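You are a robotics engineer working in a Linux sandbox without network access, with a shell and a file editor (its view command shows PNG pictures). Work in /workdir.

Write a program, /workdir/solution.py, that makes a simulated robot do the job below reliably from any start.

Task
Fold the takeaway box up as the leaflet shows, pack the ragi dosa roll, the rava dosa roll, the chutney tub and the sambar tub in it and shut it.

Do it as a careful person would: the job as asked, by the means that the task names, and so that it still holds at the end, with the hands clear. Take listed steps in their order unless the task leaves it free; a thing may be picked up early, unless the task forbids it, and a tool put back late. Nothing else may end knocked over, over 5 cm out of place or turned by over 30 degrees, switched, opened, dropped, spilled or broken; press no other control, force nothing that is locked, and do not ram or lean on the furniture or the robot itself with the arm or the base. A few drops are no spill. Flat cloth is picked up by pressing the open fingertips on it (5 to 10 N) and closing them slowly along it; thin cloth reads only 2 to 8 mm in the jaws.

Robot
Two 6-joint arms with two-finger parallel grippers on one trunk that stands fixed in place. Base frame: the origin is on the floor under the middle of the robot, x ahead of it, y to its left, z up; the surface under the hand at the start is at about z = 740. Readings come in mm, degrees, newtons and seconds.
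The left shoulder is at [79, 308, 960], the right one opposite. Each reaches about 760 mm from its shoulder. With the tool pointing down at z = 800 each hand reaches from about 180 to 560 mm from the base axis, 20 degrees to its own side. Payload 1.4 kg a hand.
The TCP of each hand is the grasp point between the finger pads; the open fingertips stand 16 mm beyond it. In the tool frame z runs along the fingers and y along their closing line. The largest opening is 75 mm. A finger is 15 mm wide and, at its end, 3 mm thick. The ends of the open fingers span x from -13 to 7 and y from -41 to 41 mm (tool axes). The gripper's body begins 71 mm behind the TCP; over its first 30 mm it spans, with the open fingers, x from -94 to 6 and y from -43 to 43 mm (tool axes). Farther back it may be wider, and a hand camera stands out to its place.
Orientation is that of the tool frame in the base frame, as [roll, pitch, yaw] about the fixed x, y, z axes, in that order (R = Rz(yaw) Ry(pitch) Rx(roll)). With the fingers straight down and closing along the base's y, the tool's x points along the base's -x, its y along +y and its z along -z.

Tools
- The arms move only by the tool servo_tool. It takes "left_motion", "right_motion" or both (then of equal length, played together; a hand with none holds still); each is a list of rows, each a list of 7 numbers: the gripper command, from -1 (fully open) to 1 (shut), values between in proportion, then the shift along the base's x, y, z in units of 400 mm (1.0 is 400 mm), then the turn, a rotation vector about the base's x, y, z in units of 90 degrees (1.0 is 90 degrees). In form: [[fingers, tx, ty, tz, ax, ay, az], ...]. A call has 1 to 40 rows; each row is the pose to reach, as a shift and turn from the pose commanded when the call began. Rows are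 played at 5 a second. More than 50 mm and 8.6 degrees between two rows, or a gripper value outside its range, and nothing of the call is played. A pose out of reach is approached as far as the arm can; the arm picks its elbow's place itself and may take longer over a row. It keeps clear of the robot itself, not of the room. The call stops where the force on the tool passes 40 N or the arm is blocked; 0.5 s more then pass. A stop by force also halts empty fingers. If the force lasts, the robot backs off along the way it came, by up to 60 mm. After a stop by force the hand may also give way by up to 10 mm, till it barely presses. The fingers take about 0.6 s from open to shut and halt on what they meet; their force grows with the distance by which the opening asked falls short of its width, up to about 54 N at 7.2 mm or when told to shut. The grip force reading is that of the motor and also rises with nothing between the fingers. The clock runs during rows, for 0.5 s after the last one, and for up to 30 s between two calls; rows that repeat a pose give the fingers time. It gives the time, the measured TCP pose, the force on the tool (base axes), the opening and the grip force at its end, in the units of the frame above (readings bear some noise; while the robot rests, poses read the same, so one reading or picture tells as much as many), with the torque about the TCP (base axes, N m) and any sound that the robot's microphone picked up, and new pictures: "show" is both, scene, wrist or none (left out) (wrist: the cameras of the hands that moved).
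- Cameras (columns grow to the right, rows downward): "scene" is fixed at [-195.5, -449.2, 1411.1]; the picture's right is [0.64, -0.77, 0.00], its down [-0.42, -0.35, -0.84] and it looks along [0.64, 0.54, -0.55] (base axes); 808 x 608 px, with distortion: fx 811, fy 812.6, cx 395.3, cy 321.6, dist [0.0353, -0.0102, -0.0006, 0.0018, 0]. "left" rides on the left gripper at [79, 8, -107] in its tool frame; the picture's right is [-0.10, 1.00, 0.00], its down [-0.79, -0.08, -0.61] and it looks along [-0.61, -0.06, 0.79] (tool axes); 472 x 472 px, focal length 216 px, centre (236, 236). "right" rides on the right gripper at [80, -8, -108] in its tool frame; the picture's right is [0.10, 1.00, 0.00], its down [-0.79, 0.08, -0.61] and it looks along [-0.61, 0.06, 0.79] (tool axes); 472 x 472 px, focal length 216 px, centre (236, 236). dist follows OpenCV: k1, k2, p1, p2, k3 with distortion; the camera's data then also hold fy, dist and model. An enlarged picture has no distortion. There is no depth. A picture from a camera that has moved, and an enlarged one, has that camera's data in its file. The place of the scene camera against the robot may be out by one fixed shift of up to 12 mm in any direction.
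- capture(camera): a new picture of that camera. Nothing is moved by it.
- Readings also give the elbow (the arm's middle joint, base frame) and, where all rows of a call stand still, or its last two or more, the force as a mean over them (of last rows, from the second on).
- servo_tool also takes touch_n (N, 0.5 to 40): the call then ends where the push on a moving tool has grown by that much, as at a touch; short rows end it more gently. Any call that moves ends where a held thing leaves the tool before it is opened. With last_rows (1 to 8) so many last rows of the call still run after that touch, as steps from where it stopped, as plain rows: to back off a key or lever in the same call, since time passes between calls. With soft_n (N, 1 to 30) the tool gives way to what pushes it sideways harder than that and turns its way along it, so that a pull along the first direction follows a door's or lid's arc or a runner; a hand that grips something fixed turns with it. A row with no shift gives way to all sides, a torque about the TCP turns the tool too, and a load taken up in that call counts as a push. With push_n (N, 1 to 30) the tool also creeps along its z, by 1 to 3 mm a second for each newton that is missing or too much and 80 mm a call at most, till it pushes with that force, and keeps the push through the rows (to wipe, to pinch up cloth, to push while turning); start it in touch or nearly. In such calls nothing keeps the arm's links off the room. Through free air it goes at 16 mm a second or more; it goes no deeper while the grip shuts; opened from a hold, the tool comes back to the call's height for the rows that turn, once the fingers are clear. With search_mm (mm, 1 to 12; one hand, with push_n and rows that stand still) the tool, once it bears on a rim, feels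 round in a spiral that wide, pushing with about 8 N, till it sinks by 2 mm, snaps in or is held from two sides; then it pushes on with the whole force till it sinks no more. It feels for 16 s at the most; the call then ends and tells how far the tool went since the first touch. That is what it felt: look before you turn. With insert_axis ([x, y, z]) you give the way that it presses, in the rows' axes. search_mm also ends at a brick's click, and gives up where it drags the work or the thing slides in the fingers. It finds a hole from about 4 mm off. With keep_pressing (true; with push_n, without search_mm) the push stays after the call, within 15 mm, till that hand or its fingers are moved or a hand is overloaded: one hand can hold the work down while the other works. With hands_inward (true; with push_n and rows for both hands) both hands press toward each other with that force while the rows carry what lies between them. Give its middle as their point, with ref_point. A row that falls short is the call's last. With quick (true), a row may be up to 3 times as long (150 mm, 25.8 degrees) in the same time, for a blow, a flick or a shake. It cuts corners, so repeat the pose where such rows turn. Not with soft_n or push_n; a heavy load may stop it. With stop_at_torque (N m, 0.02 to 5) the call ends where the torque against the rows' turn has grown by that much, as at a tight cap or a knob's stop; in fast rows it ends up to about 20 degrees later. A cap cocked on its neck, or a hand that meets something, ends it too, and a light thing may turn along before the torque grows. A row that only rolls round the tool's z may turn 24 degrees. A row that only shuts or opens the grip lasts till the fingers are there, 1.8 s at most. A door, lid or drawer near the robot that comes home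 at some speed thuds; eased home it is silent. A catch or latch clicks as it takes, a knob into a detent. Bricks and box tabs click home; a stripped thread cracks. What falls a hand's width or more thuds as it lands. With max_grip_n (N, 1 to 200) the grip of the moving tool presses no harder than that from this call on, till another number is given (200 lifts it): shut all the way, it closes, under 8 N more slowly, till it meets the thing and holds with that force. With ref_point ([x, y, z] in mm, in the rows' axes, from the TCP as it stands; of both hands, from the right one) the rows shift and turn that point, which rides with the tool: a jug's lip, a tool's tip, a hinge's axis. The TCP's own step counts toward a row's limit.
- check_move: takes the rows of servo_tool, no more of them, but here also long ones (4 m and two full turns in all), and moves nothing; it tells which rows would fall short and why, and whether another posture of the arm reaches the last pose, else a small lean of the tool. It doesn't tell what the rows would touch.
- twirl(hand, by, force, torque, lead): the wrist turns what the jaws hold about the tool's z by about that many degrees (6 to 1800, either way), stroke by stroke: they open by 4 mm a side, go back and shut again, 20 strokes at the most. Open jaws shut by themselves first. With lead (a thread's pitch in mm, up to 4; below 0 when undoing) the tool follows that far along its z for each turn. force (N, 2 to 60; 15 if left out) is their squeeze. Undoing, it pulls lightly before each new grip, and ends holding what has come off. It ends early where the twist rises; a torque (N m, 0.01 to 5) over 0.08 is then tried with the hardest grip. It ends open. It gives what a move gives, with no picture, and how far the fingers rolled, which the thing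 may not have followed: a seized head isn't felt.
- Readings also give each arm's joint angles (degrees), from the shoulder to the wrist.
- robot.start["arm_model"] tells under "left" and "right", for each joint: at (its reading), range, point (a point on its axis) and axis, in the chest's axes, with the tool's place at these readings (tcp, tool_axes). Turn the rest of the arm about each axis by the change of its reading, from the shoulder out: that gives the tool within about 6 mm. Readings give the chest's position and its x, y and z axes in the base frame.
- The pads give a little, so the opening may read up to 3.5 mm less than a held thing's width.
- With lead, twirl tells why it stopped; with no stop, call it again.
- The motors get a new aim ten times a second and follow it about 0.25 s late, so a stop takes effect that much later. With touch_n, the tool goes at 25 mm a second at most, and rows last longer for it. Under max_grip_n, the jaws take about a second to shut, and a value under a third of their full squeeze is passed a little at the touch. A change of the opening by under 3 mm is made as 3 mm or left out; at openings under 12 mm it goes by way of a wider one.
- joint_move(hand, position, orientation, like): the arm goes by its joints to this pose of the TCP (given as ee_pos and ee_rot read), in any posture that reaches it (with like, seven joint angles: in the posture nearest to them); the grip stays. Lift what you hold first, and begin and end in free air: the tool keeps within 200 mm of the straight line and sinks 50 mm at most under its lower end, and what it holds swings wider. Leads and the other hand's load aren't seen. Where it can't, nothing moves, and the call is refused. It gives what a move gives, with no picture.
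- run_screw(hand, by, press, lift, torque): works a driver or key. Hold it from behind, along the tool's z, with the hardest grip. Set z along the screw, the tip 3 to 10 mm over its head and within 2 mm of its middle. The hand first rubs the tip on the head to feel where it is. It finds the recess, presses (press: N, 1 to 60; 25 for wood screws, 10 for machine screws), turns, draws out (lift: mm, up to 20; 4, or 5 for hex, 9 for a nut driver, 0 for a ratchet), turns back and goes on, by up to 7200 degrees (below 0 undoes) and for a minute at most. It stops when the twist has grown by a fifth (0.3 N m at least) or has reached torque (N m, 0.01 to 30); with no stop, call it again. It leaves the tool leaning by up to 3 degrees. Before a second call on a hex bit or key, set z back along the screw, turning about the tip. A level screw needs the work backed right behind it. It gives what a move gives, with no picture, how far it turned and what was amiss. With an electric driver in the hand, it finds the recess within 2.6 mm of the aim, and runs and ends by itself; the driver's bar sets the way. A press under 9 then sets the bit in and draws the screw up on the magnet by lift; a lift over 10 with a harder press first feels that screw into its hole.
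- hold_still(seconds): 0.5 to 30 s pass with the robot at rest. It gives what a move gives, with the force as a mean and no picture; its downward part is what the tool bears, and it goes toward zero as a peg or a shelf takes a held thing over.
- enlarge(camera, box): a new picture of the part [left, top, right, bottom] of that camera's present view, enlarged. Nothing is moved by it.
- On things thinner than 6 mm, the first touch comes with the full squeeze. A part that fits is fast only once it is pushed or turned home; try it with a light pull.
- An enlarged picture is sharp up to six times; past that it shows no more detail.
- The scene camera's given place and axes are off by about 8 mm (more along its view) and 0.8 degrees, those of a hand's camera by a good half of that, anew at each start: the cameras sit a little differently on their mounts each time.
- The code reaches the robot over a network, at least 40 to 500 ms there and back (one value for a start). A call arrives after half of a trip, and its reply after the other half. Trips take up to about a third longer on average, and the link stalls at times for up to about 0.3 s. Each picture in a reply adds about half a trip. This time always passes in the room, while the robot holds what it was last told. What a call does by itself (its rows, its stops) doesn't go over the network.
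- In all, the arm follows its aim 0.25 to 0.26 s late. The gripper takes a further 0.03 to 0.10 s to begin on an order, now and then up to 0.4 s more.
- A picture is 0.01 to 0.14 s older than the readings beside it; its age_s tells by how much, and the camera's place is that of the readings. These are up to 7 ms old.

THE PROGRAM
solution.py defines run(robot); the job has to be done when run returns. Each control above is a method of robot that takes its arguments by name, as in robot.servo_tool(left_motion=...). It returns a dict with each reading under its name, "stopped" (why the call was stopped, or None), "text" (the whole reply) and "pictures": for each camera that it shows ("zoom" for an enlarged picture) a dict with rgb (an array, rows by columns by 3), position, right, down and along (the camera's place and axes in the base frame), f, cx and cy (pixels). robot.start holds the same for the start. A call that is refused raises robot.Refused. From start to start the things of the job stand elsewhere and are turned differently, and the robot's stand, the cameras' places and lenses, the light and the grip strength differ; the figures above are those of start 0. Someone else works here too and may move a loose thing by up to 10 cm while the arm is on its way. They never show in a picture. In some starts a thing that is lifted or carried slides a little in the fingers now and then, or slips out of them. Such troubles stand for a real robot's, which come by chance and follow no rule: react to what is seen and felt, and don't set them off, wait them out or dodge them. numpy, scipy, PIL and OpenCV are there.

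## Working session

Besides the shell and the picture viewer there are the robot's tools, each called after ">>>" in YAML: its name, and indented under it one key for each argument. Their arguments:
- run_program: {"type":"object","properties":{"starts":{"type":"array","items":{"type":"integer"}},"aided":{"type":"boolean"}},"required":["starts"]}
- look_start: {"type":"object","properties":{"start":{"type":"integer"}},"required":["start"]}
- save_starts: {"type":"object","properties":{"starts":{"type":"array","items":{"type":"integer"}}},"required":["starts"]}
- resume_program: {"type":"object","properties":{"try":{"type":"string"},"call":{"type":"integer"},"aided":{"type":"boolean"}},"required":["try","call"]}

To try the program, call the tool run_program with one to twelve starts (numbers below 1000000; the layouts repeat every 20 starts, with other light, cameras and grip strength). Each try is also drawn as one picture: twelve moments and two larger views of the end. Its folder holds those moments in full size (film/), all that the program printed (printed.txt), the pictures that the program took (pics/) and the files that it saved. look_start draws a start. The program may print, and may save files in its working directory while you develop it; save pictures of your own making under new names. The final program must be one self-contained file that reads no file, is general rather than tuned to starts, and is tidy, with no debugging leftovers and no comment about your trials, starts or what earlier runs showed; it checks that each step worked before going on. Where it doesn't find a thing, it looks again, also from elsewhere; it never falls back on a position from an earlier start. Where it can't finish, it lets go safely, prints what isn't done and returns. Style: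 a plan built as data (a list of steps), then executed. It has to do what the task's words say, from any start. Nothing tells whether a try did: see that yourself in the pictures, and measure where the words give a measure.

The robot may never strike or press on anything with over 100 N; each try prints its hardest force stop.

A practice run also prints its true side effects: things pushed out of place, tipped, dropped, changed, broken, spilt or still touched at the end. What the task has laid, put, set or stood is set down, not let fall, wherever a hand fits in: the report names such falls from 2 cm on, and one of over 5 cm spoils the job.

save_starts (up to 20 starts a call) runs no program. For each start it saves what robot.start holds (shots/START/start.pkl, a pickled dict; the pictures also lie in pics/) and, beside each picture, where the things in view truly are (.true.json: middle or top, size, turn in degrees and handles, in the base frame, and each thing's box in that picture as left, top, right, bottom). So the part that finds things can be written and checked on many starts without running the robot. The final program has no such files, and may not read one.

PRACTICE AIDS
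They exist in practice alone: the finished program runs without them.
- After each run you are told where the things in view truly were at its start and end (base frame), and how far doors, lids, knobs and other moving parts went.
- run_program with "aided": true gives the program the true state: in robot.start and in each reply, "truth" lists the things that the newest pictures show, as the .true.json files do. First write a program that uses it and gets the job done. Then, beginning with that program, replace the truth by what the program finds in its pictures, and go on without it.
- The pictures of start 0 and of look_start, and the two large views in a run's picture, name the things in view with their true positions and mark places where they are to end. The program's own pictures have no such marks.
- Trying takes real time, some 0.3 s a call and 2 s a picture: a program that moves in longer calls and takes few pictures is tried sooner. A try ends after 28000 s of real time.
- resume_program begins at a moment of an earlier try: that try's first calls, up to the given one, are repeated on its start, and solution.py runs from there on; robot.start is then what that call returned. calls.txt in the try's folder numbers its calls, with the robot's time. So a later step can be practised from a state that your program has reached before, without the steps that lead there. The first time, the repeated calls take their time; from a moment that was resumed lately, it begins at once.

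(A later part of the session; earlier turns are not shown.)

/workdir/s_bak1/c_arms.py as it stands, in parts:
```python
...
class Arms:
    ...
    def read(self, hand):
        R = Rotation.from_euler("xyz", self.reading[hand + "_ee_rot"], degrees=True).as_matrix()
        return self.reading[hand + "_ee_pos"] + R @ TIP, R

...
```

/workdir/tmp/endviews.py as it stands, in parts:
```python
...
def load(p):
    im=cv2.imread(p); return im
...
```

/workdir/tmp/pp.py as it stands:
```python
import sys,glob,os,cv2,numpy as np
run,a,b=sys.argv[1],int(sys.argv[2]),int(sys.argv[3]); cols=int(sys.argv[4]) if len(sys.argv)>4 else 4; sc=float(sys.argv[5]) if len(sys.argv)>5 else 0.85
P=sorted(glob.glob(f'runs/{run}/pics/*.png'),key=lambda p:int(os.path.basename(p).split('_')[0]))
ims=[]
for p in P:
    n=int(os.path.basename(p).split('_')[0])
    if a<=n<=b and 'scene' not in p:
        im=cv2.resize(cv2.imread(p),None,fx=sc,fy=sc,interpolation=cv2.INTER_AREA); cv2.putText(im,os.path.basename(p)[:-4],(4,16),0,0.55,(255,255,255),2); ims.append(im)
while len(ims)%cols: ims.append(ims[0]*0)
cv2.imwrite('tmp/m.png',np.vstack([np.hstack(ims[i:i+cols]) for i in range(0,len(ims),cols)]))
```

```bash
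cd /workdir; cat tmp/backs.py; for r in runs/106_start156; do echo == $r; grep -A22 -E "\] arrange back wall" $r/detail.txt | cut -c1-200 | head -60; done
```

```text
import pickle,sys,glob,re,numpy as np
for d in sorted(sys.argv[1:]):
    try: L=pickle.load(open(d+'/log.pkl','rb'))
    except Exception: continue
    det=open(d+'/detail.txt').read().split('\n')
    for k,l in enumerate(det):
        if 'arrange back wall' not in l: continue
        t0=int(re.search(r't=(\d+)',l).group(1))
        t1=next((int(re.search(r't=(\d+)',x).group(1)) for x in det[k:] if 'survey' in x),None)
        if t1 is None: continue
        seq=[(rows,r) for rows,r in L if t0<r['t']<t1]
        two=[i for i,(rows,r) in enumerate(seq) if len(rows)==2]
        if not two: continue
        def tr(r,n,key):
            return next((t[key] for t in r.get('truth',[]) if t['name']==n),None)
        c0=tr(seq[two[-1]][1],'takeaway box','centre')
        o=[]
        for rows,r in seq[two[-1]+1:two[-1]+12]:
            c=tr(r,'takeaway box','centre'); lid=tr(r,'takeaway box lid','now')
            o.append(f"{np.hypot(c[0]-c0[0],c[1]-c0[1]):.0f}/{lid if lid is None else round(lid)}" if c else '?')
        end=next(x for x in det[k:] if 'survey' in x)
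        print(d[5:],' '.join(o),re.search(r'bw=\S+ l=\S+',end) and re.search(r'bw=\S+ l=\S+',end).group(0))
== runs/106_start156
[468 t=836] arrange back wall [414.  129.8 180.3] 31 None
[470 t=839] confirm [411. 132. 180.] [5.4 3.9 0.4] [0.87] [-0.1  0.2  0.   0.2 -0.2  0.9] fw=87 wt=90 iw=91(87) rs=91 rfe=90 rbe=91 ls=92 lfe=90 lbe=84
[475 t=848]    lane -189,111 F-4,3 fw=90 iw=89 lfe=90 ls=90 rfe=90 rs=89 wt=92
[476 t=851]    lane -47,187 F-4,2 fw=90 iw=89 lfe=90 rfe=90 rs=89 wt=92
[477 t=852]    lane -56,180 F-1,1 bw=8 fw=90 iw=88 lfe=90 l=6 rfe=90 wt=92
[478 t=853]    lane -61,161 F-1,2 bw=20 fw=90 iw=88 lfe=90 l=10 rfe=90 wt=93
[479 t=854]    lane -63,133 F0,1 bw=36 fw=90 iw=88 lfe=90 l=10 rbe=89 rfe=90 wt=93
[480 t=855]    lane -55,102 F-2,2 bw=54 fw=90 iw=88 lfe=90 l=9 rbe=89 rfe=90 wt=93
[481 t=856]    lane -34,109 F-2,2 bw=67 fw=90 iw=88 lfe=90 l=9 rbe=89 rfe=90 wt=92
[482 t=857]    lane -10,115 F-2,1 bw=81 fw=90 iw=88 lbe=89 lfe=90 l=8 rbe=89 rfe=90 wt=92
[483 t=858]    lane 11,115 F-0,0 bw=90 fw=90 iw=88 lbe=90 lfe=90 l=12 rbe=90 rfe=90 wt=92
[484 t=860]    lane 49,159 F-0,2 fw=90 iw=88 lfe=90 l=25 rfe=90 rs=90 wt=92
[485 t=860]    lane 69,146 F0,1 fw=90 iw=88 lfe=90 l=38 rfe=90 rs=90 wt=92
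[489 t=866]    lane 84,130 F-0,-1 bw=90 fw=90 iw=88 lfe=90 l=45 rfe=90 wt=91
[490 t=867]    lane 92,110 F-2,-0 bw=90 fw=90 iw=88 lfe=90 l=57 rfe=90 wt=91
[491 t=868]    lane 96,93 F-1,-1 bw=90 fw=90 iw=88 lfe=90 l=69 rfe=90 wt=91
[492 t=869]    lane 96,76 F-0,-2 bw=90 fw=90 iw=88 lfe=90 l=80 rfe=90 rs=90 wt=91
[493 t=870]    lane 79,122 F-2,2 bw=77 fw=90 iw=88 lfe=90 l=56 rfe=90 wt=91
[496 t=877]    lane -127,186 F-5,5 fw=90 iw=89 lfe=90 ls=90 l=36 rfe=90 rs=90 wt=91
[506 t=895] survey [414. 143. 180.] [7.9 5.7 0.5] [0.83, 0.79] fw=88 wt=89 iw=90 bw=44 l=37 rs=92 rfe=90 rbe=91 ls=91 lfe=90 lbe=84
[506 t=895] spot ragi [ 325.  -275.9   72. ] 0.73
[506 t=895] spot rava [ 308.5 -333.1   67.5] 0.67
[506 t=895] spot chut [244.  361.4   0. ] 0.28
```

```bash
cd /workdir; python3 tmp/pp.py 110_start216 440 545 4 1.0; ls runs/110_start216/pics | grep png | tr '\n' ' '
```

```text
000_left.png 000_right.png 000_scene.png 003_left.png 006_left.png 008_left.png 010_left.png 014_right.png 016_right.png 019_right.png 021_right.png 025_left.png 027_left.png 032_right.png 035_right.png 039_right.png 045_left.png 098_left.png 102_right.png 106_left.png 116_right.png 122_left.png 173_left.png 177_right.png 181_right.png 186_left.png 201_left.png 205_right.png 208_left.png 214_right.png 227_left.png 231_right.png 234_left.png 239_right.png 253_left.png 256_right.png 260_left.png 268_right.png 274_left.png 288_left.png 291_right.png 295_left.png 303_left.png 308_right.png 323_left.png 326_right.png 329_left.png 334_right.png 347_left.png 351_right.png 354_left.png 357_right.png 361_left.png 364_right.png 368_left.png 376_left.png 378_left.png 394_right.png 404_right.png 455_left.png 458_right.png 461_left.png 494_left.png 497_right.png 500_left.png 533_left.png 536_right.png 540_left.png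 573_left.png 576_right.png 579_left.png 582_right.png 585_left.png 593_left.png 626_left.png 629_right.png 633_left.png 636_right.png 639_left.png 672_left.png 675_right.png 678_left.png 681_right.png 
```

View /workdir/tmp/m.png

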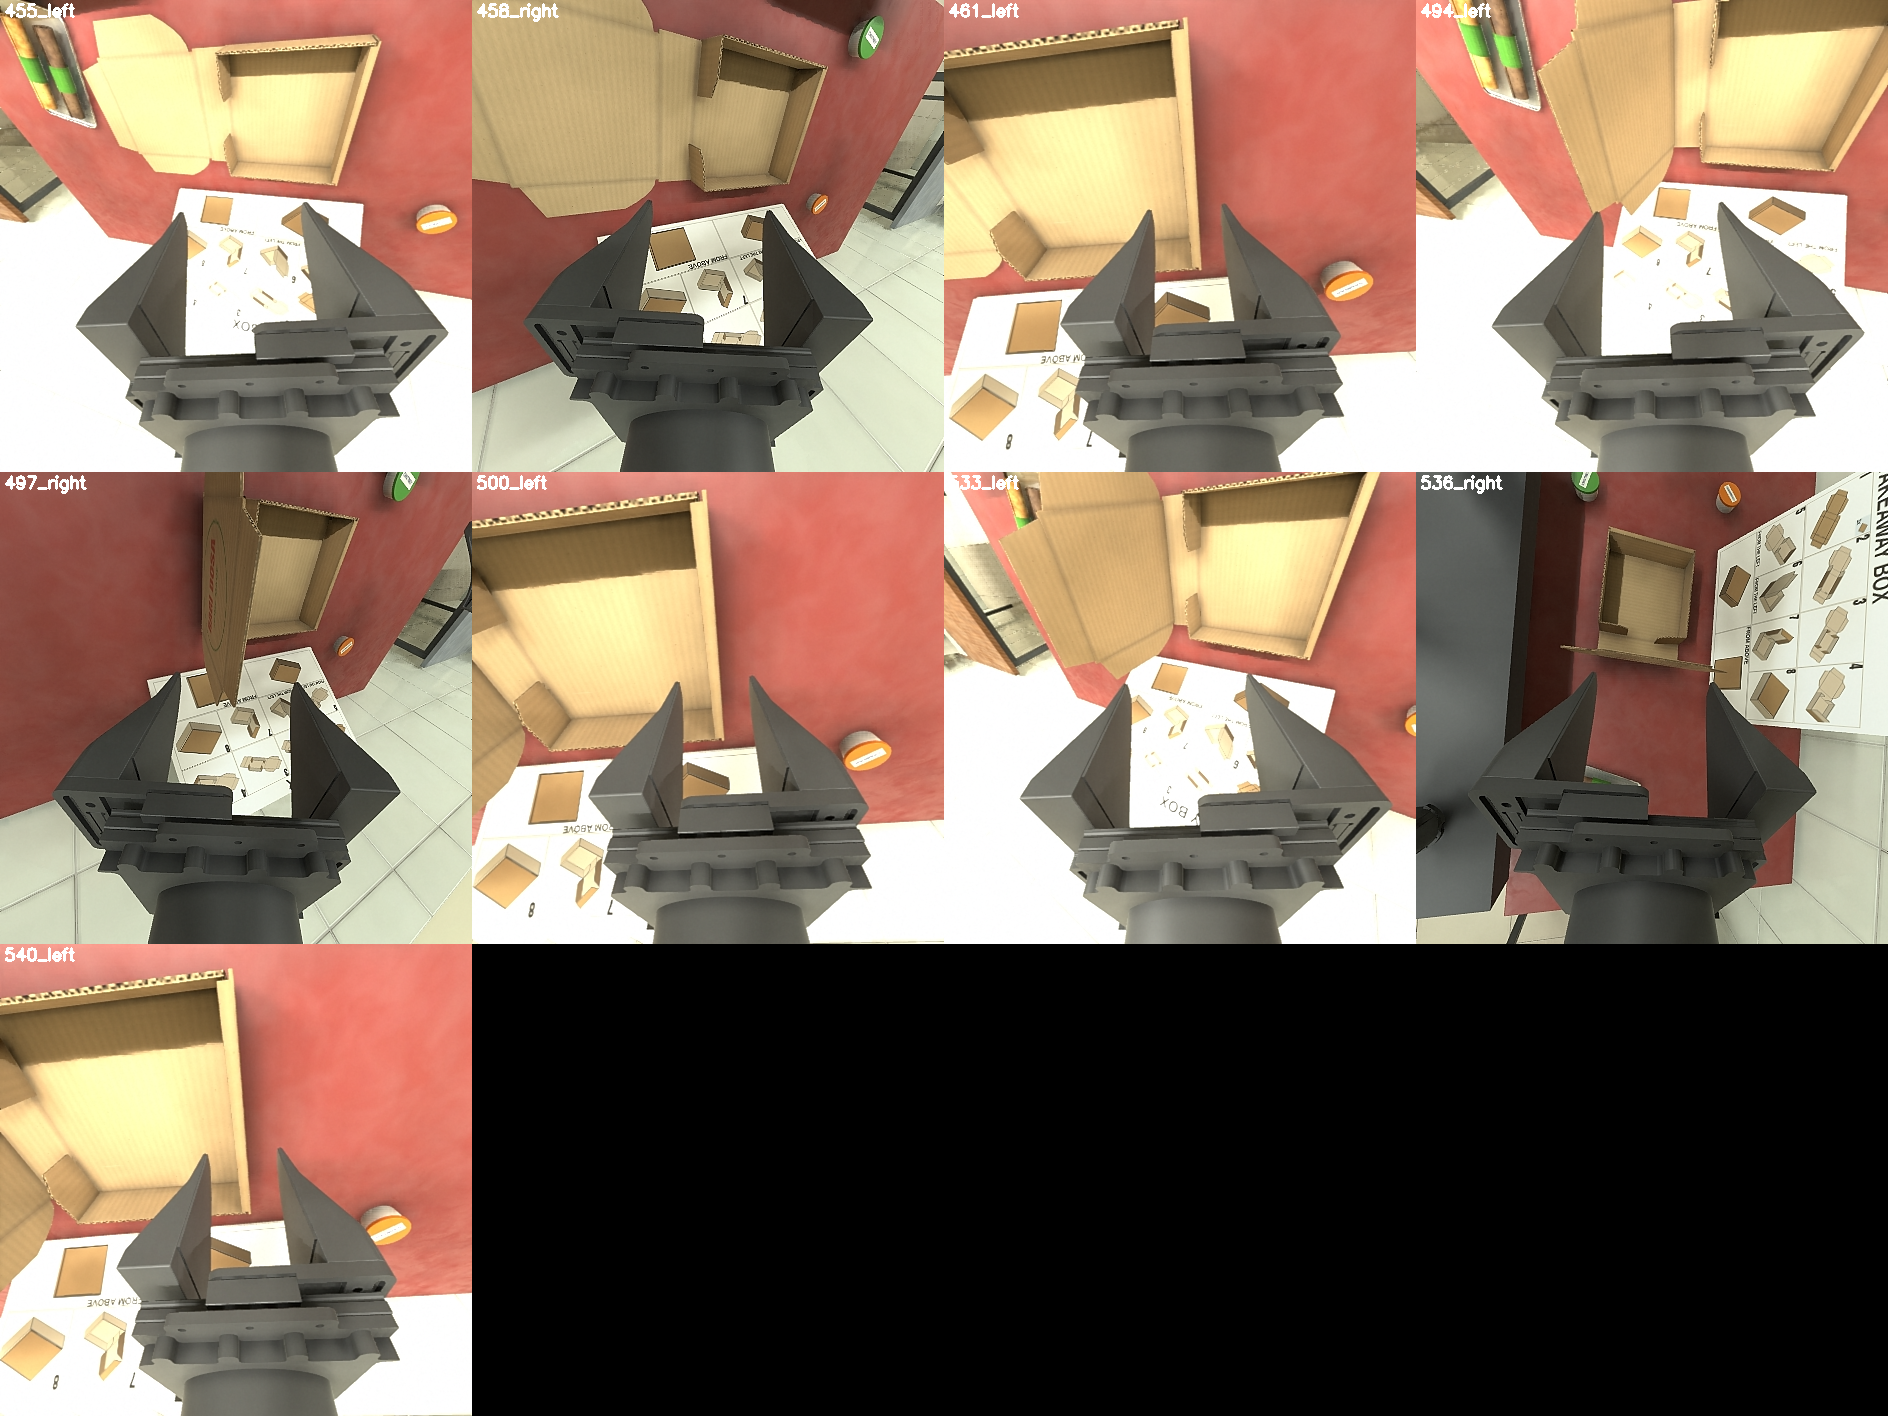

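```bash
cd /workdir; cat > tmp/orth2.py <<'E'
import sys,json,cv2,numpy as np
def ortho(p,c,z,r=170,n=560):
    j=json.load(open(p[:-4]+'.json')); im=cv2.imread(p)
    a,b=np.meshgrid(np.linspace(-r,r,n),np.linspace(-r,r,n))
    P=np.stack([c[0]-b,c[1]-a,np.full_like(a,z)],-1)-j['position']; d=P@j['along']
    u=j['cx']+j['f']*(P@j['right'])/d; v=j['cy']+j['f']*(P@j['down'])/d
    o=cv2.remap(im,u.astype('f4'),v.astype('f4'),cv2.INTER_CUBIC); cv2.putText(o,p.split('start')[1],(4,18),0,0.6,(255,255,255),2); return o
if __name__=='__main__':
    A=[ortho(f'runs/110_start216/pics/{n}.png',(410,90),794) for n in ('455_left','458_right','536_right')]
    B=[ortho(f'runs/110_start219/pics/{n}.png',c,794) for n,c in (('827_left',(350,0)),('830_right',(350,0)),('863_right',(300,30)))]
    cv2.imwrite('tmp/m.png',np.vstack([np.hstack(A),np.hstack(B)]))
E
python3 tmp/orth2.py
```

```text
(no output)
```

View /workdir/tmp/m.png

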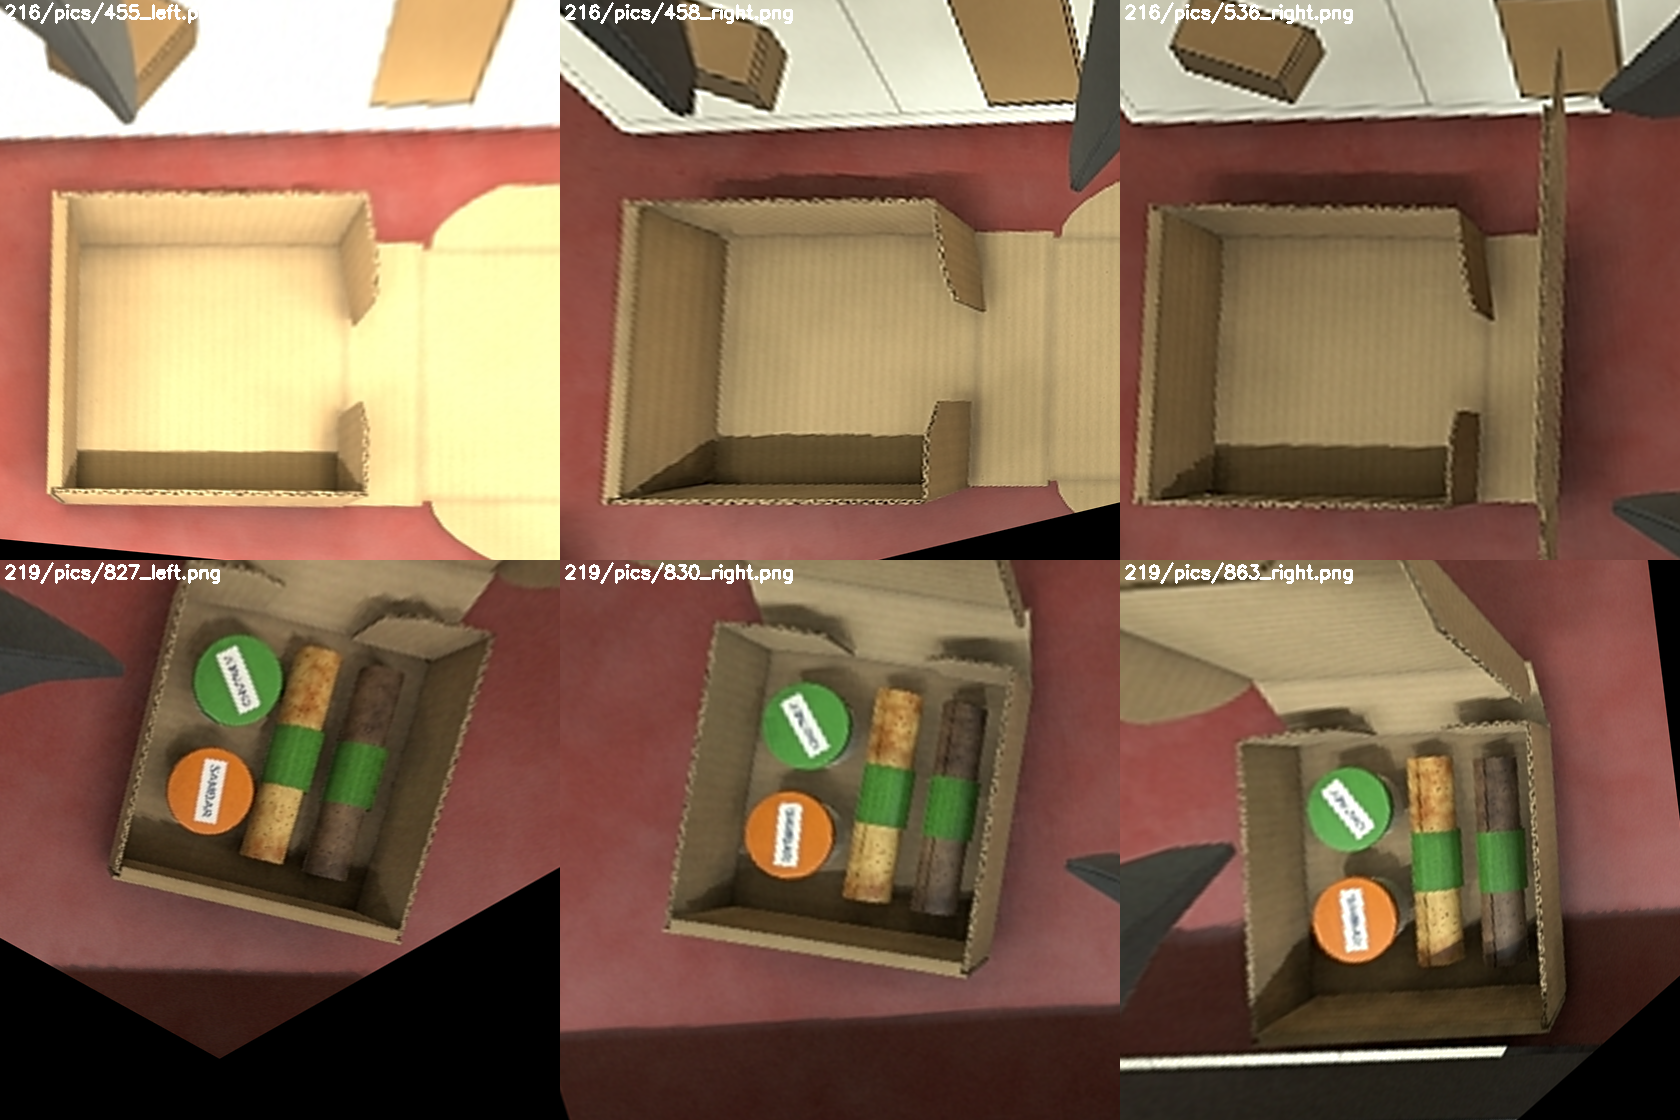

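```bash
cd /workdir; cat > tmp/ears2.py <<'E'
import glob,re,sys
rows=[]
for d in sorted(glob.glob('runs/*/detail.txt')):
    det=open(d).read().split('\n')
    for k,l in enumerate(det):
        if 'arrange back wall' not in l: continue
        prev=next((x for x in det[k::-1] if '] survey' in x),'')
        def g(line,n):
            m=re.search(r' '+n+r'=(-?\d+)(?:\((-?\d+)\))?',line)
            return (int(m.group(1)),int(m.group(2) or m.group(1))) if m else (0,0)
        j=next((i for i in range(k,len(det)) if '] survey' in det[i]),None)
        if j is None: continue
        lanes=[x for x in det[k:j] if 'lane' in x]
        mb=max([g(x,'bw')[0] for x in lanes] or [0])
        rows.append((min(g(prev,'lbe')[1],g(prev,'rbe')[1]),d[5:-11],g(prev,'lbe'),g(prev,'rbe'),mb,g(det[j],'bw'),g(det[j],'l'),g(det[j],'lbe'),g(det[j],'rbe')))
for r in sorted(rows)[:45]: print(*r)
print(len(rows))
E
python3 tmp/ears2.py
```

```text
82 082_start49 (82, 82) (91, 91) 90 (44, 44) (29, 29) (83, 83) (91, 91)
82 083_start72 (82, 82) (89, 89) 90 (50, 50) (43, 43) (82, 82) (88, 88)
82 085_start107 (82, 82) (91, 91) 90 (45, 45) (29, 29) (82, 82) (92, 92)
83 072_start17 (91, 91) (83, 83) 90 (47, 47) (35, 35) (91, 91) (83, 83)
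83 074_start27 (83, 83) (91, 91) 90 (46, 46) (30, 30) (83, 83) (91, 91)
83 074_start29 (83, 83) (91, 91) 90 (43, 43) (38, 38) (83, 83) (91, 91)
83 082_start46 (83, 83) (92, 92) 90 (46, 46) (27, 27) (83, 86) (92, 92)
83 082_start57 (90, 90) (83, 83) 90 (37, 37) (27, 27) (90, 90) (83, 83)
83 083_start69 (83, 83) (93, 93) 90 (44, 44) (29, 29) (83, 83) (93, 90)
83 084_start72 (83, 83) (89, 89) 90 (47, 47) (34, 34) (83, 83) (89, 89)
83 084_start87 (83, 83) (89, 89) 90 (46, 46) (28, 28) (83, 83) (90, 90)
83 084_start89 (83, 83) (92, 92) 90 (44, 44) (30, 30) (83, 83) (91, 91)
83 086_start100 (83, 83) (90, 90) 90 (46, 46) (33, 33) (84, 84) (91, 91)
83 108_start177 (91, 91) (83, 83) 90 (45, 45) (36, 36) (91, 91) (83, 83)
84 074_start22 (89, 84) (90, 90) 90 (40, 40) (40, 40) (89, 89) (91, 91)
84 074_start34 (84, 84) (91, 91) 90 (46, 46) (44, 44) (84, 84) (91, 91)
84 074_start36 (84, 84) (91, 91) 90 (43, 43) (36, 36) (85, 85) (92, 92)
84 074_start39 (84, 84) (91, 91) 90 (43, 43) (30, 30) (84, 84) (91, 91)
84 082_start44 (84, 84) (89, 89) 90 (44, 44) (30, 30) (85, 85) (90, 90)
84 082_start52 (84, 84) (90, 90) 90 (46, 46) (44, 44) (84, 84) (90, 90)
84 082_start55 (84, 84) (90, 90) 90 (45, 45) (27, 30) (84, 84) (91, 91)
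84 083_start65 (84, 84) (91, 91) 90 (44, 44) (37, 37) (84, 84) (91, 91)
84 083_start67 (84, 84) (91, 91) 90 (45, 45) (37, 37) (84, 84) (91, 91)
84 085_start110 (84, 84) (89, 89) 90 (46, 46) (37, 37) (84, 84) (90, 90)
84 085_start114 (84, 84) (92, 92) 90 (45, 45) (25, 25) (84, 84) (92, 92)
84 086_start129 (84, 84) (91, 91) 90 (44, 44) (35, 35) (85, 85) (92, 92)
84 106_start154 (84, 84) (90, 90) 90 (45, 45) (36, 36) (84, 84) (91, 91)
84 106_start156 (84, 84) (91, 91) 90 (44, 44) (37, 37) (84, 84) (91, 91)
84 108_start161 (84, 84) (92, 92) 90 (45, 45) (37, 37) (84, 84) (93, 93)
84 108_start174 (84, 84) (91, 91) 90 (44, 44) (36, 36) (84, 84) (92, 92)
85 074_start24 (85, 85) (90, 90) 90 (46, 46) (33, 33) (85, 85) (90, 90)
85 084_start79 (85, 85) (92, 92) 90 (44, 44) (37, 37) (85, 85) (92, 92)
85 084_start96 (85, 85) (91, 91) 90 (45, 45) (31, 31) (85, 85) (91, 91)
85 085_start101 (85, 85) (93, 93) 90 (45, 45) (27, 30) (85, 85) (93, 93)
85 106_start148 (90, 90) (85, 85) 90 (46, 46) (36, 36) (90, 90) (85, 85)
85 106_start159 (85, 85) (89, 89) 90 (43, 43) (36, 36) (85, 85) (89, 89)
86 072_start6 (86, 86) (90, 90) 90 (44, 44) (31, 31) (86, 86) (90, 90)
86 074_start31 (86, 86) (90, 90) 90 (45, 45) (35, 35) (86, 86) (90, 90)
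86 083_start79 (86, 86) (93, 93) 90 (42, 42) (38, 38) (86, 86) (93, 93)
86 084_start90 (86, 86) (89, 89) 90 (45, 45) (39, 39) (86, 86) (89, 89)
86 084_start93 (86, 86) (91, 91) 90 (46, 46) (26, 31) (86, 86) (91, 91)
86 085_start104 (86, 86) (90, 90) 90 (45, 45) (24, 24) (86, 86) (90, 90)
86 085_start117 (89, 89) (86, 86) 90 (45, 45) (35, 35) (89, 89) (86, 86)
86 086_start112 (86, 86) (91, 91) 90 (45, 45) (37, 37) (86, 86) (92, 92)
86 106_start155 (86, 86) (89, 89) 90 (46, 46) (33, 33) (86, 86) (90, 90)
99
```

```bash
cd /workdir; cat s/d_eyes.py | sed -n 1,300p
```

```text
# ------------------------------------------------------------------ seeing

TABLE = 740.0
CAMERA = np.array([79.5, 0, -123.5])  # from the fingertips, in the tool's axes
FINGERTIPS = np.array([[5.5, -39, -2.5], [5.5, 39, -2.5]])  # where that camera sees the open fingers end
HAND_ERROR = np.array([0.7, 0.7, 0.7, 3, 3, 3])  # turn and shift that the joints' zeros leave unexplained
CARD_COLOUR = np.array([0.145, 0.255, np.log(180)])
ZERO_ERROR = np.radians([0.7, 0.8, 1, 2.5, 2.5, 4])
COLOURS = {"table": (0.6, 0.1, 0.25, 0.22), "green": (-0.5, 0.8, 0.35, 0.5), "orange": (0.56, 0.95, 0.22, 0.58),
           "golden": (0.31, 0.62, 0.17, 0.22), "brown": (0.235, 0.235, 0.065, 0.09), "steel": (0.05, 0.11, 0.09, 0.1)}


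def ramp(value, low, high):
    return np.clip((value - low) / (high - low), 0, 1)


def edge_table():
    """Points along the panels' edges, and the half planes that bound each panel."""
    points, fences = [], np.zeros((len(NAMES), 6, 3))
    for index, (parent, crease, away, outline) in enumerate(PANELS.values()):
        outline = np.array(outline, float)
        for k, (a, b) in enumerate(zip(outline, np.roll(outline, -1, axis=0))):
            out = unit((b - a)[::-1] * [1, -1])
            out *= np.sign(out @ (a - outline.mean(axis=0)))
            fences[index, k] = *out, out @ a
            if parent is None or abs((a - crease) @ away) + abs((b - crease) @ away) > 1:
                count = int(norm(b - a) / 8)
                points += [(index, *(a + (b - a) * (i + 0.5) / count), *unit(b - a)) for i in range(count)]
    points = np.array(points)
    return points[:, 0].astype(int), points[:, 1:3], points[:, 3:], fences


EDGE_PANEL, EDGE_POINT, EDGE_WAY, FENCES = edge_table()
CORNERS = np.array([(outline + outline[-1:] * 2)[:6] for _, _, _, outline in PANELS.values()])
HANGS_ON = np.eye(len(NAMES), dtype=bool)
for child, parent in enumerate(PARENTS):
    HANGS_ON[child] |= HANGS_ON[parent]


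def sample(image, pixels):
    pixels = np.asarray(pixels, np.float32) - 0.5
    return cv2.remap(image, pixels.reshape(len(pixels), -1, 2), None, cv2.INTER_LINEAR).reshape(pixels.shape[:-1])


def colours(picture):
    """For each pixel, as logarithms: red over green, green over blue, and brightness."""
    rgb = picture["rgb"].astype(np.float32)
    if picture.get("dist") is not None:
        lens = np.array([[picture["f"], 0, picture["cx"]], [0, picture.get("fy", picture["f"]), picture["cy"]], [0, 0, 1]])
        rgb = cv2.undistort(rgb, lens, np.array(picture["dist"], float))
    light = np.log(cv2.GaussianBlur(rgb, (0, 0), 0.8) + 4)
    return np.dstack([light[..., :2] - light[..., 1:], light.max(axis=-1)])


def tint_of(pictures):
    """A camera's colour cast: first guessed from the grey gripper, then told by the card."""
    pixels = np.array([colours(picture) for picture in pictures])
    card = np.median(pixels[:, 330:460, 190:290], axis=(0, 1, 2)) + CARD_COLOUR
    pixels = pixels[:, :240:2, ::2]
    for _ in range(4):
        near = pixels[(norm((pixels - card)[..., :2]) < 0.08) & (pixels[..., 2] > np.log(100))]
        card = np.median(near, axis=0) if len(near) > 500 else np.r_[card[:2], CARD_COLOUR[2]]
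    return card - CARD_COLOUR


class View:
    """A picture from a hand's camera, sorted by colour, with the place from which it was taken."""

    def __init__(self, picture, hand, q, other_arm, tint, mount):
        self.f, self.centre = picture["f"], np.array([picture["cx"], picture["cy"]], float)
        tip, R = forward(hand, q, true=False)[:2]
        self.hand, self.q, self.mount, self.error = hand, q, mount, np.zeros(6)
        self.offset, self.facing = (picture["position"] - tip) @ R, [picture[k] for k in ("right", "down", "along")] @ R
        self.shift(0)

        red, yellow, bright = np.moveaxis(colours(picture) - tint, -1, 0).astype(np.float32, order="C")
        shade = ramp(bright, np.log(150), np.log(100))
        self.red, self.yellow = red, yellow
        self.card = ramp(yellow - 0.09 * shade, 0.15, 0.22) * ramp(red - 0.3 * yellow, 0.42, 0.2) * ramp(red, -0.08, 0.06)
        boxed = cv2.morphologyEx(self.card + self.like("green") + self.like("orange"), cv2.MORPH_CLOSE, np.ones((27, 27)))
        self.verdict = self.card - (1 - self.card) * np.maximum(boxed < 0.5, self.like("table"))
        self.slopes = [cv2.Sobel(bright, -1, dx, 1 - dx) / 8 for dx in (1, 0)]

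        self.dark = (np.hypot(red, yellow - 0.03) < 0.19) & (bright < np.log(105))
        self.hidden = cv2.morphologyEx(self.dark.astype(np.uint8), cv2.MORPH_OPEN, np.ones((3, 3)))
        self.hide(other_arm, RADII + 6)

    def hide(self, centres, radii):
        """Leave out what these balls cover."""
        for pixel, depth, radius in zip(*self.project(centres), np.resize(radii, len(centres))):
            if depth > radius:
                cv2.circle(self.hidden, pixel.astype(int).tolist(), int(radius * self.f / depth), 1, -1)
        self.clear = 1 - cv2.dilate(self.hidden, np.ones((7, 7))).astype(np.float32)
        self.votes = cv2.resize(self.verdict * (1 - self.hidden), None, fx=0.25, fy=0.25, interpolation=cv2.INTER_AREA)

    def shift(self, change):
        """Correct the hand's pose: a turn about its fingertips (degrees) and a shift."""
        self.error = self.error + change
        tip, R, self.joint_points, self.joint_axes = forward(self.hand, self.q)
        self.tip, self.R = tip + self.error[3:], Rotation.from_rotvec(self.error[:3], degrees=True).as_matrix() @ R
        self.eye, self.axes = self.tip + self.R @ (self.offset + self.mount), self.facing @ self.R.T

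    def like(self, colour):
        red, yellow, red_spread, yellow_spread = COLOURS[colour]
        return ramp(np.hypot((self.red - red) / red_spread, (self.yellow - yellow) / yellow_spread), 1.3, 0.7)

    def project(self, points):
        seen = (points - self.eye) @ self.axes.T
        return self.centre + self.f * seen[..., :2] / np.maximum(seen[..., 2:], 1), seen[..., 2]

    def rays(self, pixels):
        return (pixels - self.centre) / self.f @ self.axes[:2] + self.axes[2]

    def mount_error(self):
        """How far the camera sits from its given place, told by where the open fingertips show."""
        lines, sums = [], []
        for fingertip in self.tip + FINGERTIPS @ self.R.T:
            left, top = self.project(fingertip)[0].astype(int) - 26
            rows, columns = np.nonzero(self.hidden[top:top + 52, left:left + 52])
            if not len(rows) or rows.min() < 2:
                return np.full(3, np.nan)
            top += rows.min() - 2
            rows, columns = np.nonzero(self.dark[top:top + 20, left:left + 52])
            end = [left + columns[rows <= rows.min() + 1].mean() + 0.5, top + rows.min()]
            ray = unit(self.rays(np.array(end)))
            lines.append(np.eye(3) - np.outer(ray, ray))
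            sums.append(lines[-1] @ (fingertip - self.eye))
        return self.mount + np.linalg.solve(sum(lines), sum(sums)) @ self.R

    def cast(self, shifts, axes, pixels):
        """Which panel each pixel shows (-1 for none), and at what depth."""
        eye = np.einsum("pk,pkj->pj", self.eye - shifts, axes)[:, None]
        rays = self.rays(pixels) @ axes
        depth = -eye[..., 2] / (rays[..., 2] + 1e-9)
        flat = eye[..., :2] + times(depth, rays[..., :2])
        inside = (flat @ np.swapaxes(FENCES[..., :2], 1, 2) <= FENCES[:, None, :, 2] + 1).all(axis=-1)
        depth = np.where(inside & (depth > 0), depth, 1e6)
        return np.where(depth.min(axis=0) < 1e6, depth.argmin(axis=0), -1), depth.min(axis=0)

    def edges(self, shifts, axes):
        """The box's edges that should show: panel, point, pixel, direction across, and whether it is an outline."""
        points = shifts[EDGE_PANEL] + np.einsum("nij,nj->ni", axes[EDGE_PANEL, :, :2], EDGE_POINT)
        pixels, depth = self.project(points)
        keep = (depth > 30) & (np.abs(pixels - self.centre) < self.centre - 4).all(axis=1)
        keep &= sample(self.clear, pixels) > 0.5
        panel, points, pixels, depth = EDGE_PANEL[keep], points[keep], pixels[keep], depth[keep]
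        ways = np.einsum("nij,nj->ni", axes[panel, :, :2], EDGE_WAY[keep])
        across = unit((self.project(points + ways)[0] - pixels + 1e-9)[:, ::-1] * [1, -1])
        shown, reach = self.cast(shifts, axes, np.concatenate([pixels, pixels + 3 * across, pixels - 3 * across]))
        _, ahead, behind = shown.reshape(3, -1)
        outline = (ahead < 0) != (behind < 0)
        tilt = np.abs(dot(axes[ahead, :, 2], axes[behind, :, 2]))
        step = np.maximum(*(np.abs(dot(points - shifts[beside], axes[beside, :, 2])) for beside in (ahead, behind)))
        keep = (reach[:len(depth)] > depth - 4) & (outline | (tilt < cos(30)) | (step > 5))
        across *= np.where(behind < 0, -1, 1)[:, None]
        faces = axes[panel, :, 2] * CARD / 2
        points = points + times(outline * np.sign(dot(self.project(points + faces)[0] - pixels, across)), faces)
        return panel[keep], points[keep], self.project(points[keep])[0], across[keep], outline[keep]

    def contrast(self, pixels, across, outline, reach):
        """How much each edge shows at each whole offset within reach."""
        if not len(pixels):
            return np.zeros((0, 2 * reach + 1))
        line = pixels[:, None] + np.arange(-reach - 3, reach + 4)[:, None] * across[:, None]
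        slope = np.abs(sum(sample(image, line) * across[:, k:k + 1] for k, image in enumerate(self.slopes)))
        crease = np.tanh(cv2.filter2D(slope, -1, np.array([[1, 2, 3, 2, 1]]) / 9) / 0.05)
        card = sample(self.card, line)
        rim = cv2.filter2D(card, -1, np.array([[1, 2, 3, 0, -3, -2, -1]]) / 6)
        inner = crease * cv2.filter2D(card, -1, np.ones((1, 7)) / 7)
        return (np.where(outline[:, None], rim, inner) * sample(self.clear, line))[:, 3:-3]

    def support(self, shifts, axes):
        """How well each of the box's edges shows just where it should, and which of them are outlines."""
        _, _, pixels, across, outline = self.edges(shifts, axes)
        return (self.contrast(pixels, across, outline, 2) * [0.8, 1, 1, 1, 0.8]).max(axis=1), outline

    def cover(self, shifts, axes):
        """The votes within the box's silhouette: 1 for card, -1 for something else, 0 where the robot is."""
        mask = np.zeros(self.votes.shape, np.uint8)
        pixels, depth = self.project(shifts[:, None] + CORNERS @ np.swapaxes(axes[..., :2], 1, 2))
        for outline in (pixels.clip(-8000, 8000) * 4 - 8).astype(np.int32)[depth.min(axis=1) > 5]:
            cv2.fillConvexPoly(mask, outline, 1, shift=4)
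        return self.votes[mask > 0]


def refine(box, views, reaches, slack, drift=40.0, learn=False):
    """Move the box, its creases and the cameras till the model's edges lie on those in the pictures.

    slack: how far each crease may be off; drift: how far the box may be; learn: find the joints' zeros too.
    """
    start = np.r_[box.origin[:2], box.yaw, [box.angles[name] for name in NAMES]]
    spreads = np.r_[drift, drift, drift / 2.5, [slack.get(name, 0.7) for name in NAMES],
                    np.tile(ZERO_ERROR, 2), np.tile(HAND_ERROR, len(views))]
    now, zeros = start.copy(), len(start)
    for reach in reaches:
        shifts, axes = box.frames()
        hinges, lines = shifts + np.einsum("pij,pj->pi", axes, CREASES), np.einsum("pij,pj->pi", axes, CREASE_LINES)
        lines[0] = 0
        normal = np.diag(spreads ** -2)
        pull = -np.concatenate([now - start, *ZEROS.values()] + [view.error for view in views]) / spreads ** 2
        for k, view in enumerate(views):
            panel, points, pixels, across, outline = view.edges(shifts, axes)
            contrast = view.contrast(pixels, across, outline, reach)
            offsets = np.arange(-reach, reach + 1)
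            peak = np.argmax(contrast * (1 - 0.5 * np.abs(offsets) / reach), axis=1)
            near = np.maximum(contrast - 0.5 * contrast.max(axis=1, initial=0)[:, None], 0)
            near *= np.abs(offsets - offsets[peak, None]) <= 2
            miss = near @ offsets / (near.sum(axis=1) + 1e-6)
            weight = ramp(contrast[np.arange(len(peak)), peak], 0.25, 0.7) * np.where(outline, 1, 0.4 * (reach < 9))
            weight /= (1 + (3 * miss / reach) ** 2) * (2 + reach / 3) ** 2
            sideways = across @ view.axes[:2] - times(dot(across, pixels - view.centre) / view.f, view.axes[2])
            gain = times(view.f / view.project(points)[1], sideways)

            def swing(pivots, directions):
                return dot(np.cross(points[:, None] - pivots, gain[:, None]), directions)

            J = np.zeros((len(panel), len(spreads)))
            J[:, :3] = np.c_[gain[:, :2], np.radians(swing(box.origin, UP))]
            J[:, 3:zeros] = np.radians(swing(hinges, lines)) * HANGS_ON[panel]
            J[:, zeros + 6 * HANDS.index(view.hand):][:, :6] = -swing(view.joint_points, view.joint_axes) * learn
            J[:, zeros + 12 + 6 * k:][:, :6] = -np.c_[np.radians(swing(view.tip, np.eye(3))), gain]
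            normal += J.T @ times(weight, J)
            pull += J.T @ (weight * miss)
        change = np.linalg.solve(normal, pull)
        now += change[:zeros]
        parts = change[zeros:].reshape(-1, 6)
        for hand, part in zip(HANDS, parts):
            ZEROS[hand] += part * learn
        for view, part in zip(views, parts[2:]):
            view.shift(part)
        box = Box(*now[:3], box.origin[2], dict(zip(NAMES, now[3:])))
    return box


def calibrate(box, views):
    """Fit the box and the joints' zeros, afresh, to pictures from many postures."""
    for zeros in ZEROS.values():
        zeros[:] = 0
    for view in views:
        view.shift(-view.error)
    return refine(box, views, (24, 16, 16, 12, 12, 8, 8, 5, 4, 3, 3), {}, learn=True)


def overlap(box, views):
    return sum(view.cover(*box.frames()).sum() for view in views)


def likeness(box, views):
    return overlap(box, views) + sum(3 * np.sum(view.support(*box.frames())[0] - 0.35) for view in views)


def fits(box, view):
    """How well a picture bears the box out, from 0 to 1; a picture that shows none of it says nothing against it."""
    votes, (support, outline) = view.cover(*box.frames()), view.support(*box.frames())
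    return min((votes.sum() + 40) / (np.abs(votes).sum() + 40), (support[outline].sum() + 8) / (outline.sum() + 8))


def slide(box, views):
    """Shift and turn the box, in ever smaller steps, till it covers the most card."""
    for step in np.repeat((48, 24, 12, 6), 3):
        moves = np.array(list(itertools.product((0, -step, step), repeat=3))) * [1, 1, 0.25]
        box = max((box.moved(*box.place + move) for move in moves), key=lambda box: overlap(box, views))
    return box


FRONT_CREASES = {"front wall": range(0, 91, 10), "wall top": (0, 30, 55, 75, 90), "inner wall": (0, 30, 50, 70, 90)}
BACK_CREASES = {"back wall": range(0, 91, 6), "lid": range(-10, 96, 5)}
LID_CREASES = [{"back wall": range(30, 93, 5), "lid": range(20, 97, 4)}] + [
    {name: range(10, 111, 5)} for name in ("left lid wing", "right lid wing", "lid flap")]
ALL_CREASES = [BACK_CREASES, FRONT_CREASES] + [
    {name: range(-80, 161, 5)} for name in NAMES[1:] if name not in {**BACK_CREASES, **FRONT_CREASES}]


def scan(box, views, loose):
    """Try the loose creases at all their angles. loose: groups of {crease: angles} that are tried together."""
    for group in loose:
        options = [box] + [box.folded(dict(zip(group, angles))) for angles in itertools.product(*group.values())]
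        options[1:] = sorted(options[1:], key=lambda box: -overlap(box, views))[:60]
        box = options[np.argmax([likeness(option, views) + 6 * (option is box) for option in options])]
    return box


def find_again(guesses, views, loose):
    """The box as the pictures show it, from guesses of its place and its creases, the likeliest first."""
    slack = {**dict.fromkeys(NAMES, 2.0), **{name: 10.0 for group in loose for name in group}}
    found = []
    for guess, sliding in [(guesses[0], False)] + [(guess, True) for guess in guesses]:
        for view in views:
            view.shift(-view.error)
        box = scan(slide(guess, views) if sliding else guess, views, loose)
        box = scan(refine(slide(box, views) if sliding else box, views, (14, 10, 7, 5), slack), views, loose)
        box = refine(box, views, (8, 5, 4, 3), slack)
        found.append((likeness(box, views), box))
        if all(fits(box, view) > 0.8 for view in views):
            break
    return refine(max(found, key=lambda pair: pair[0])[1], views, (4, 3, 3), slack)
```

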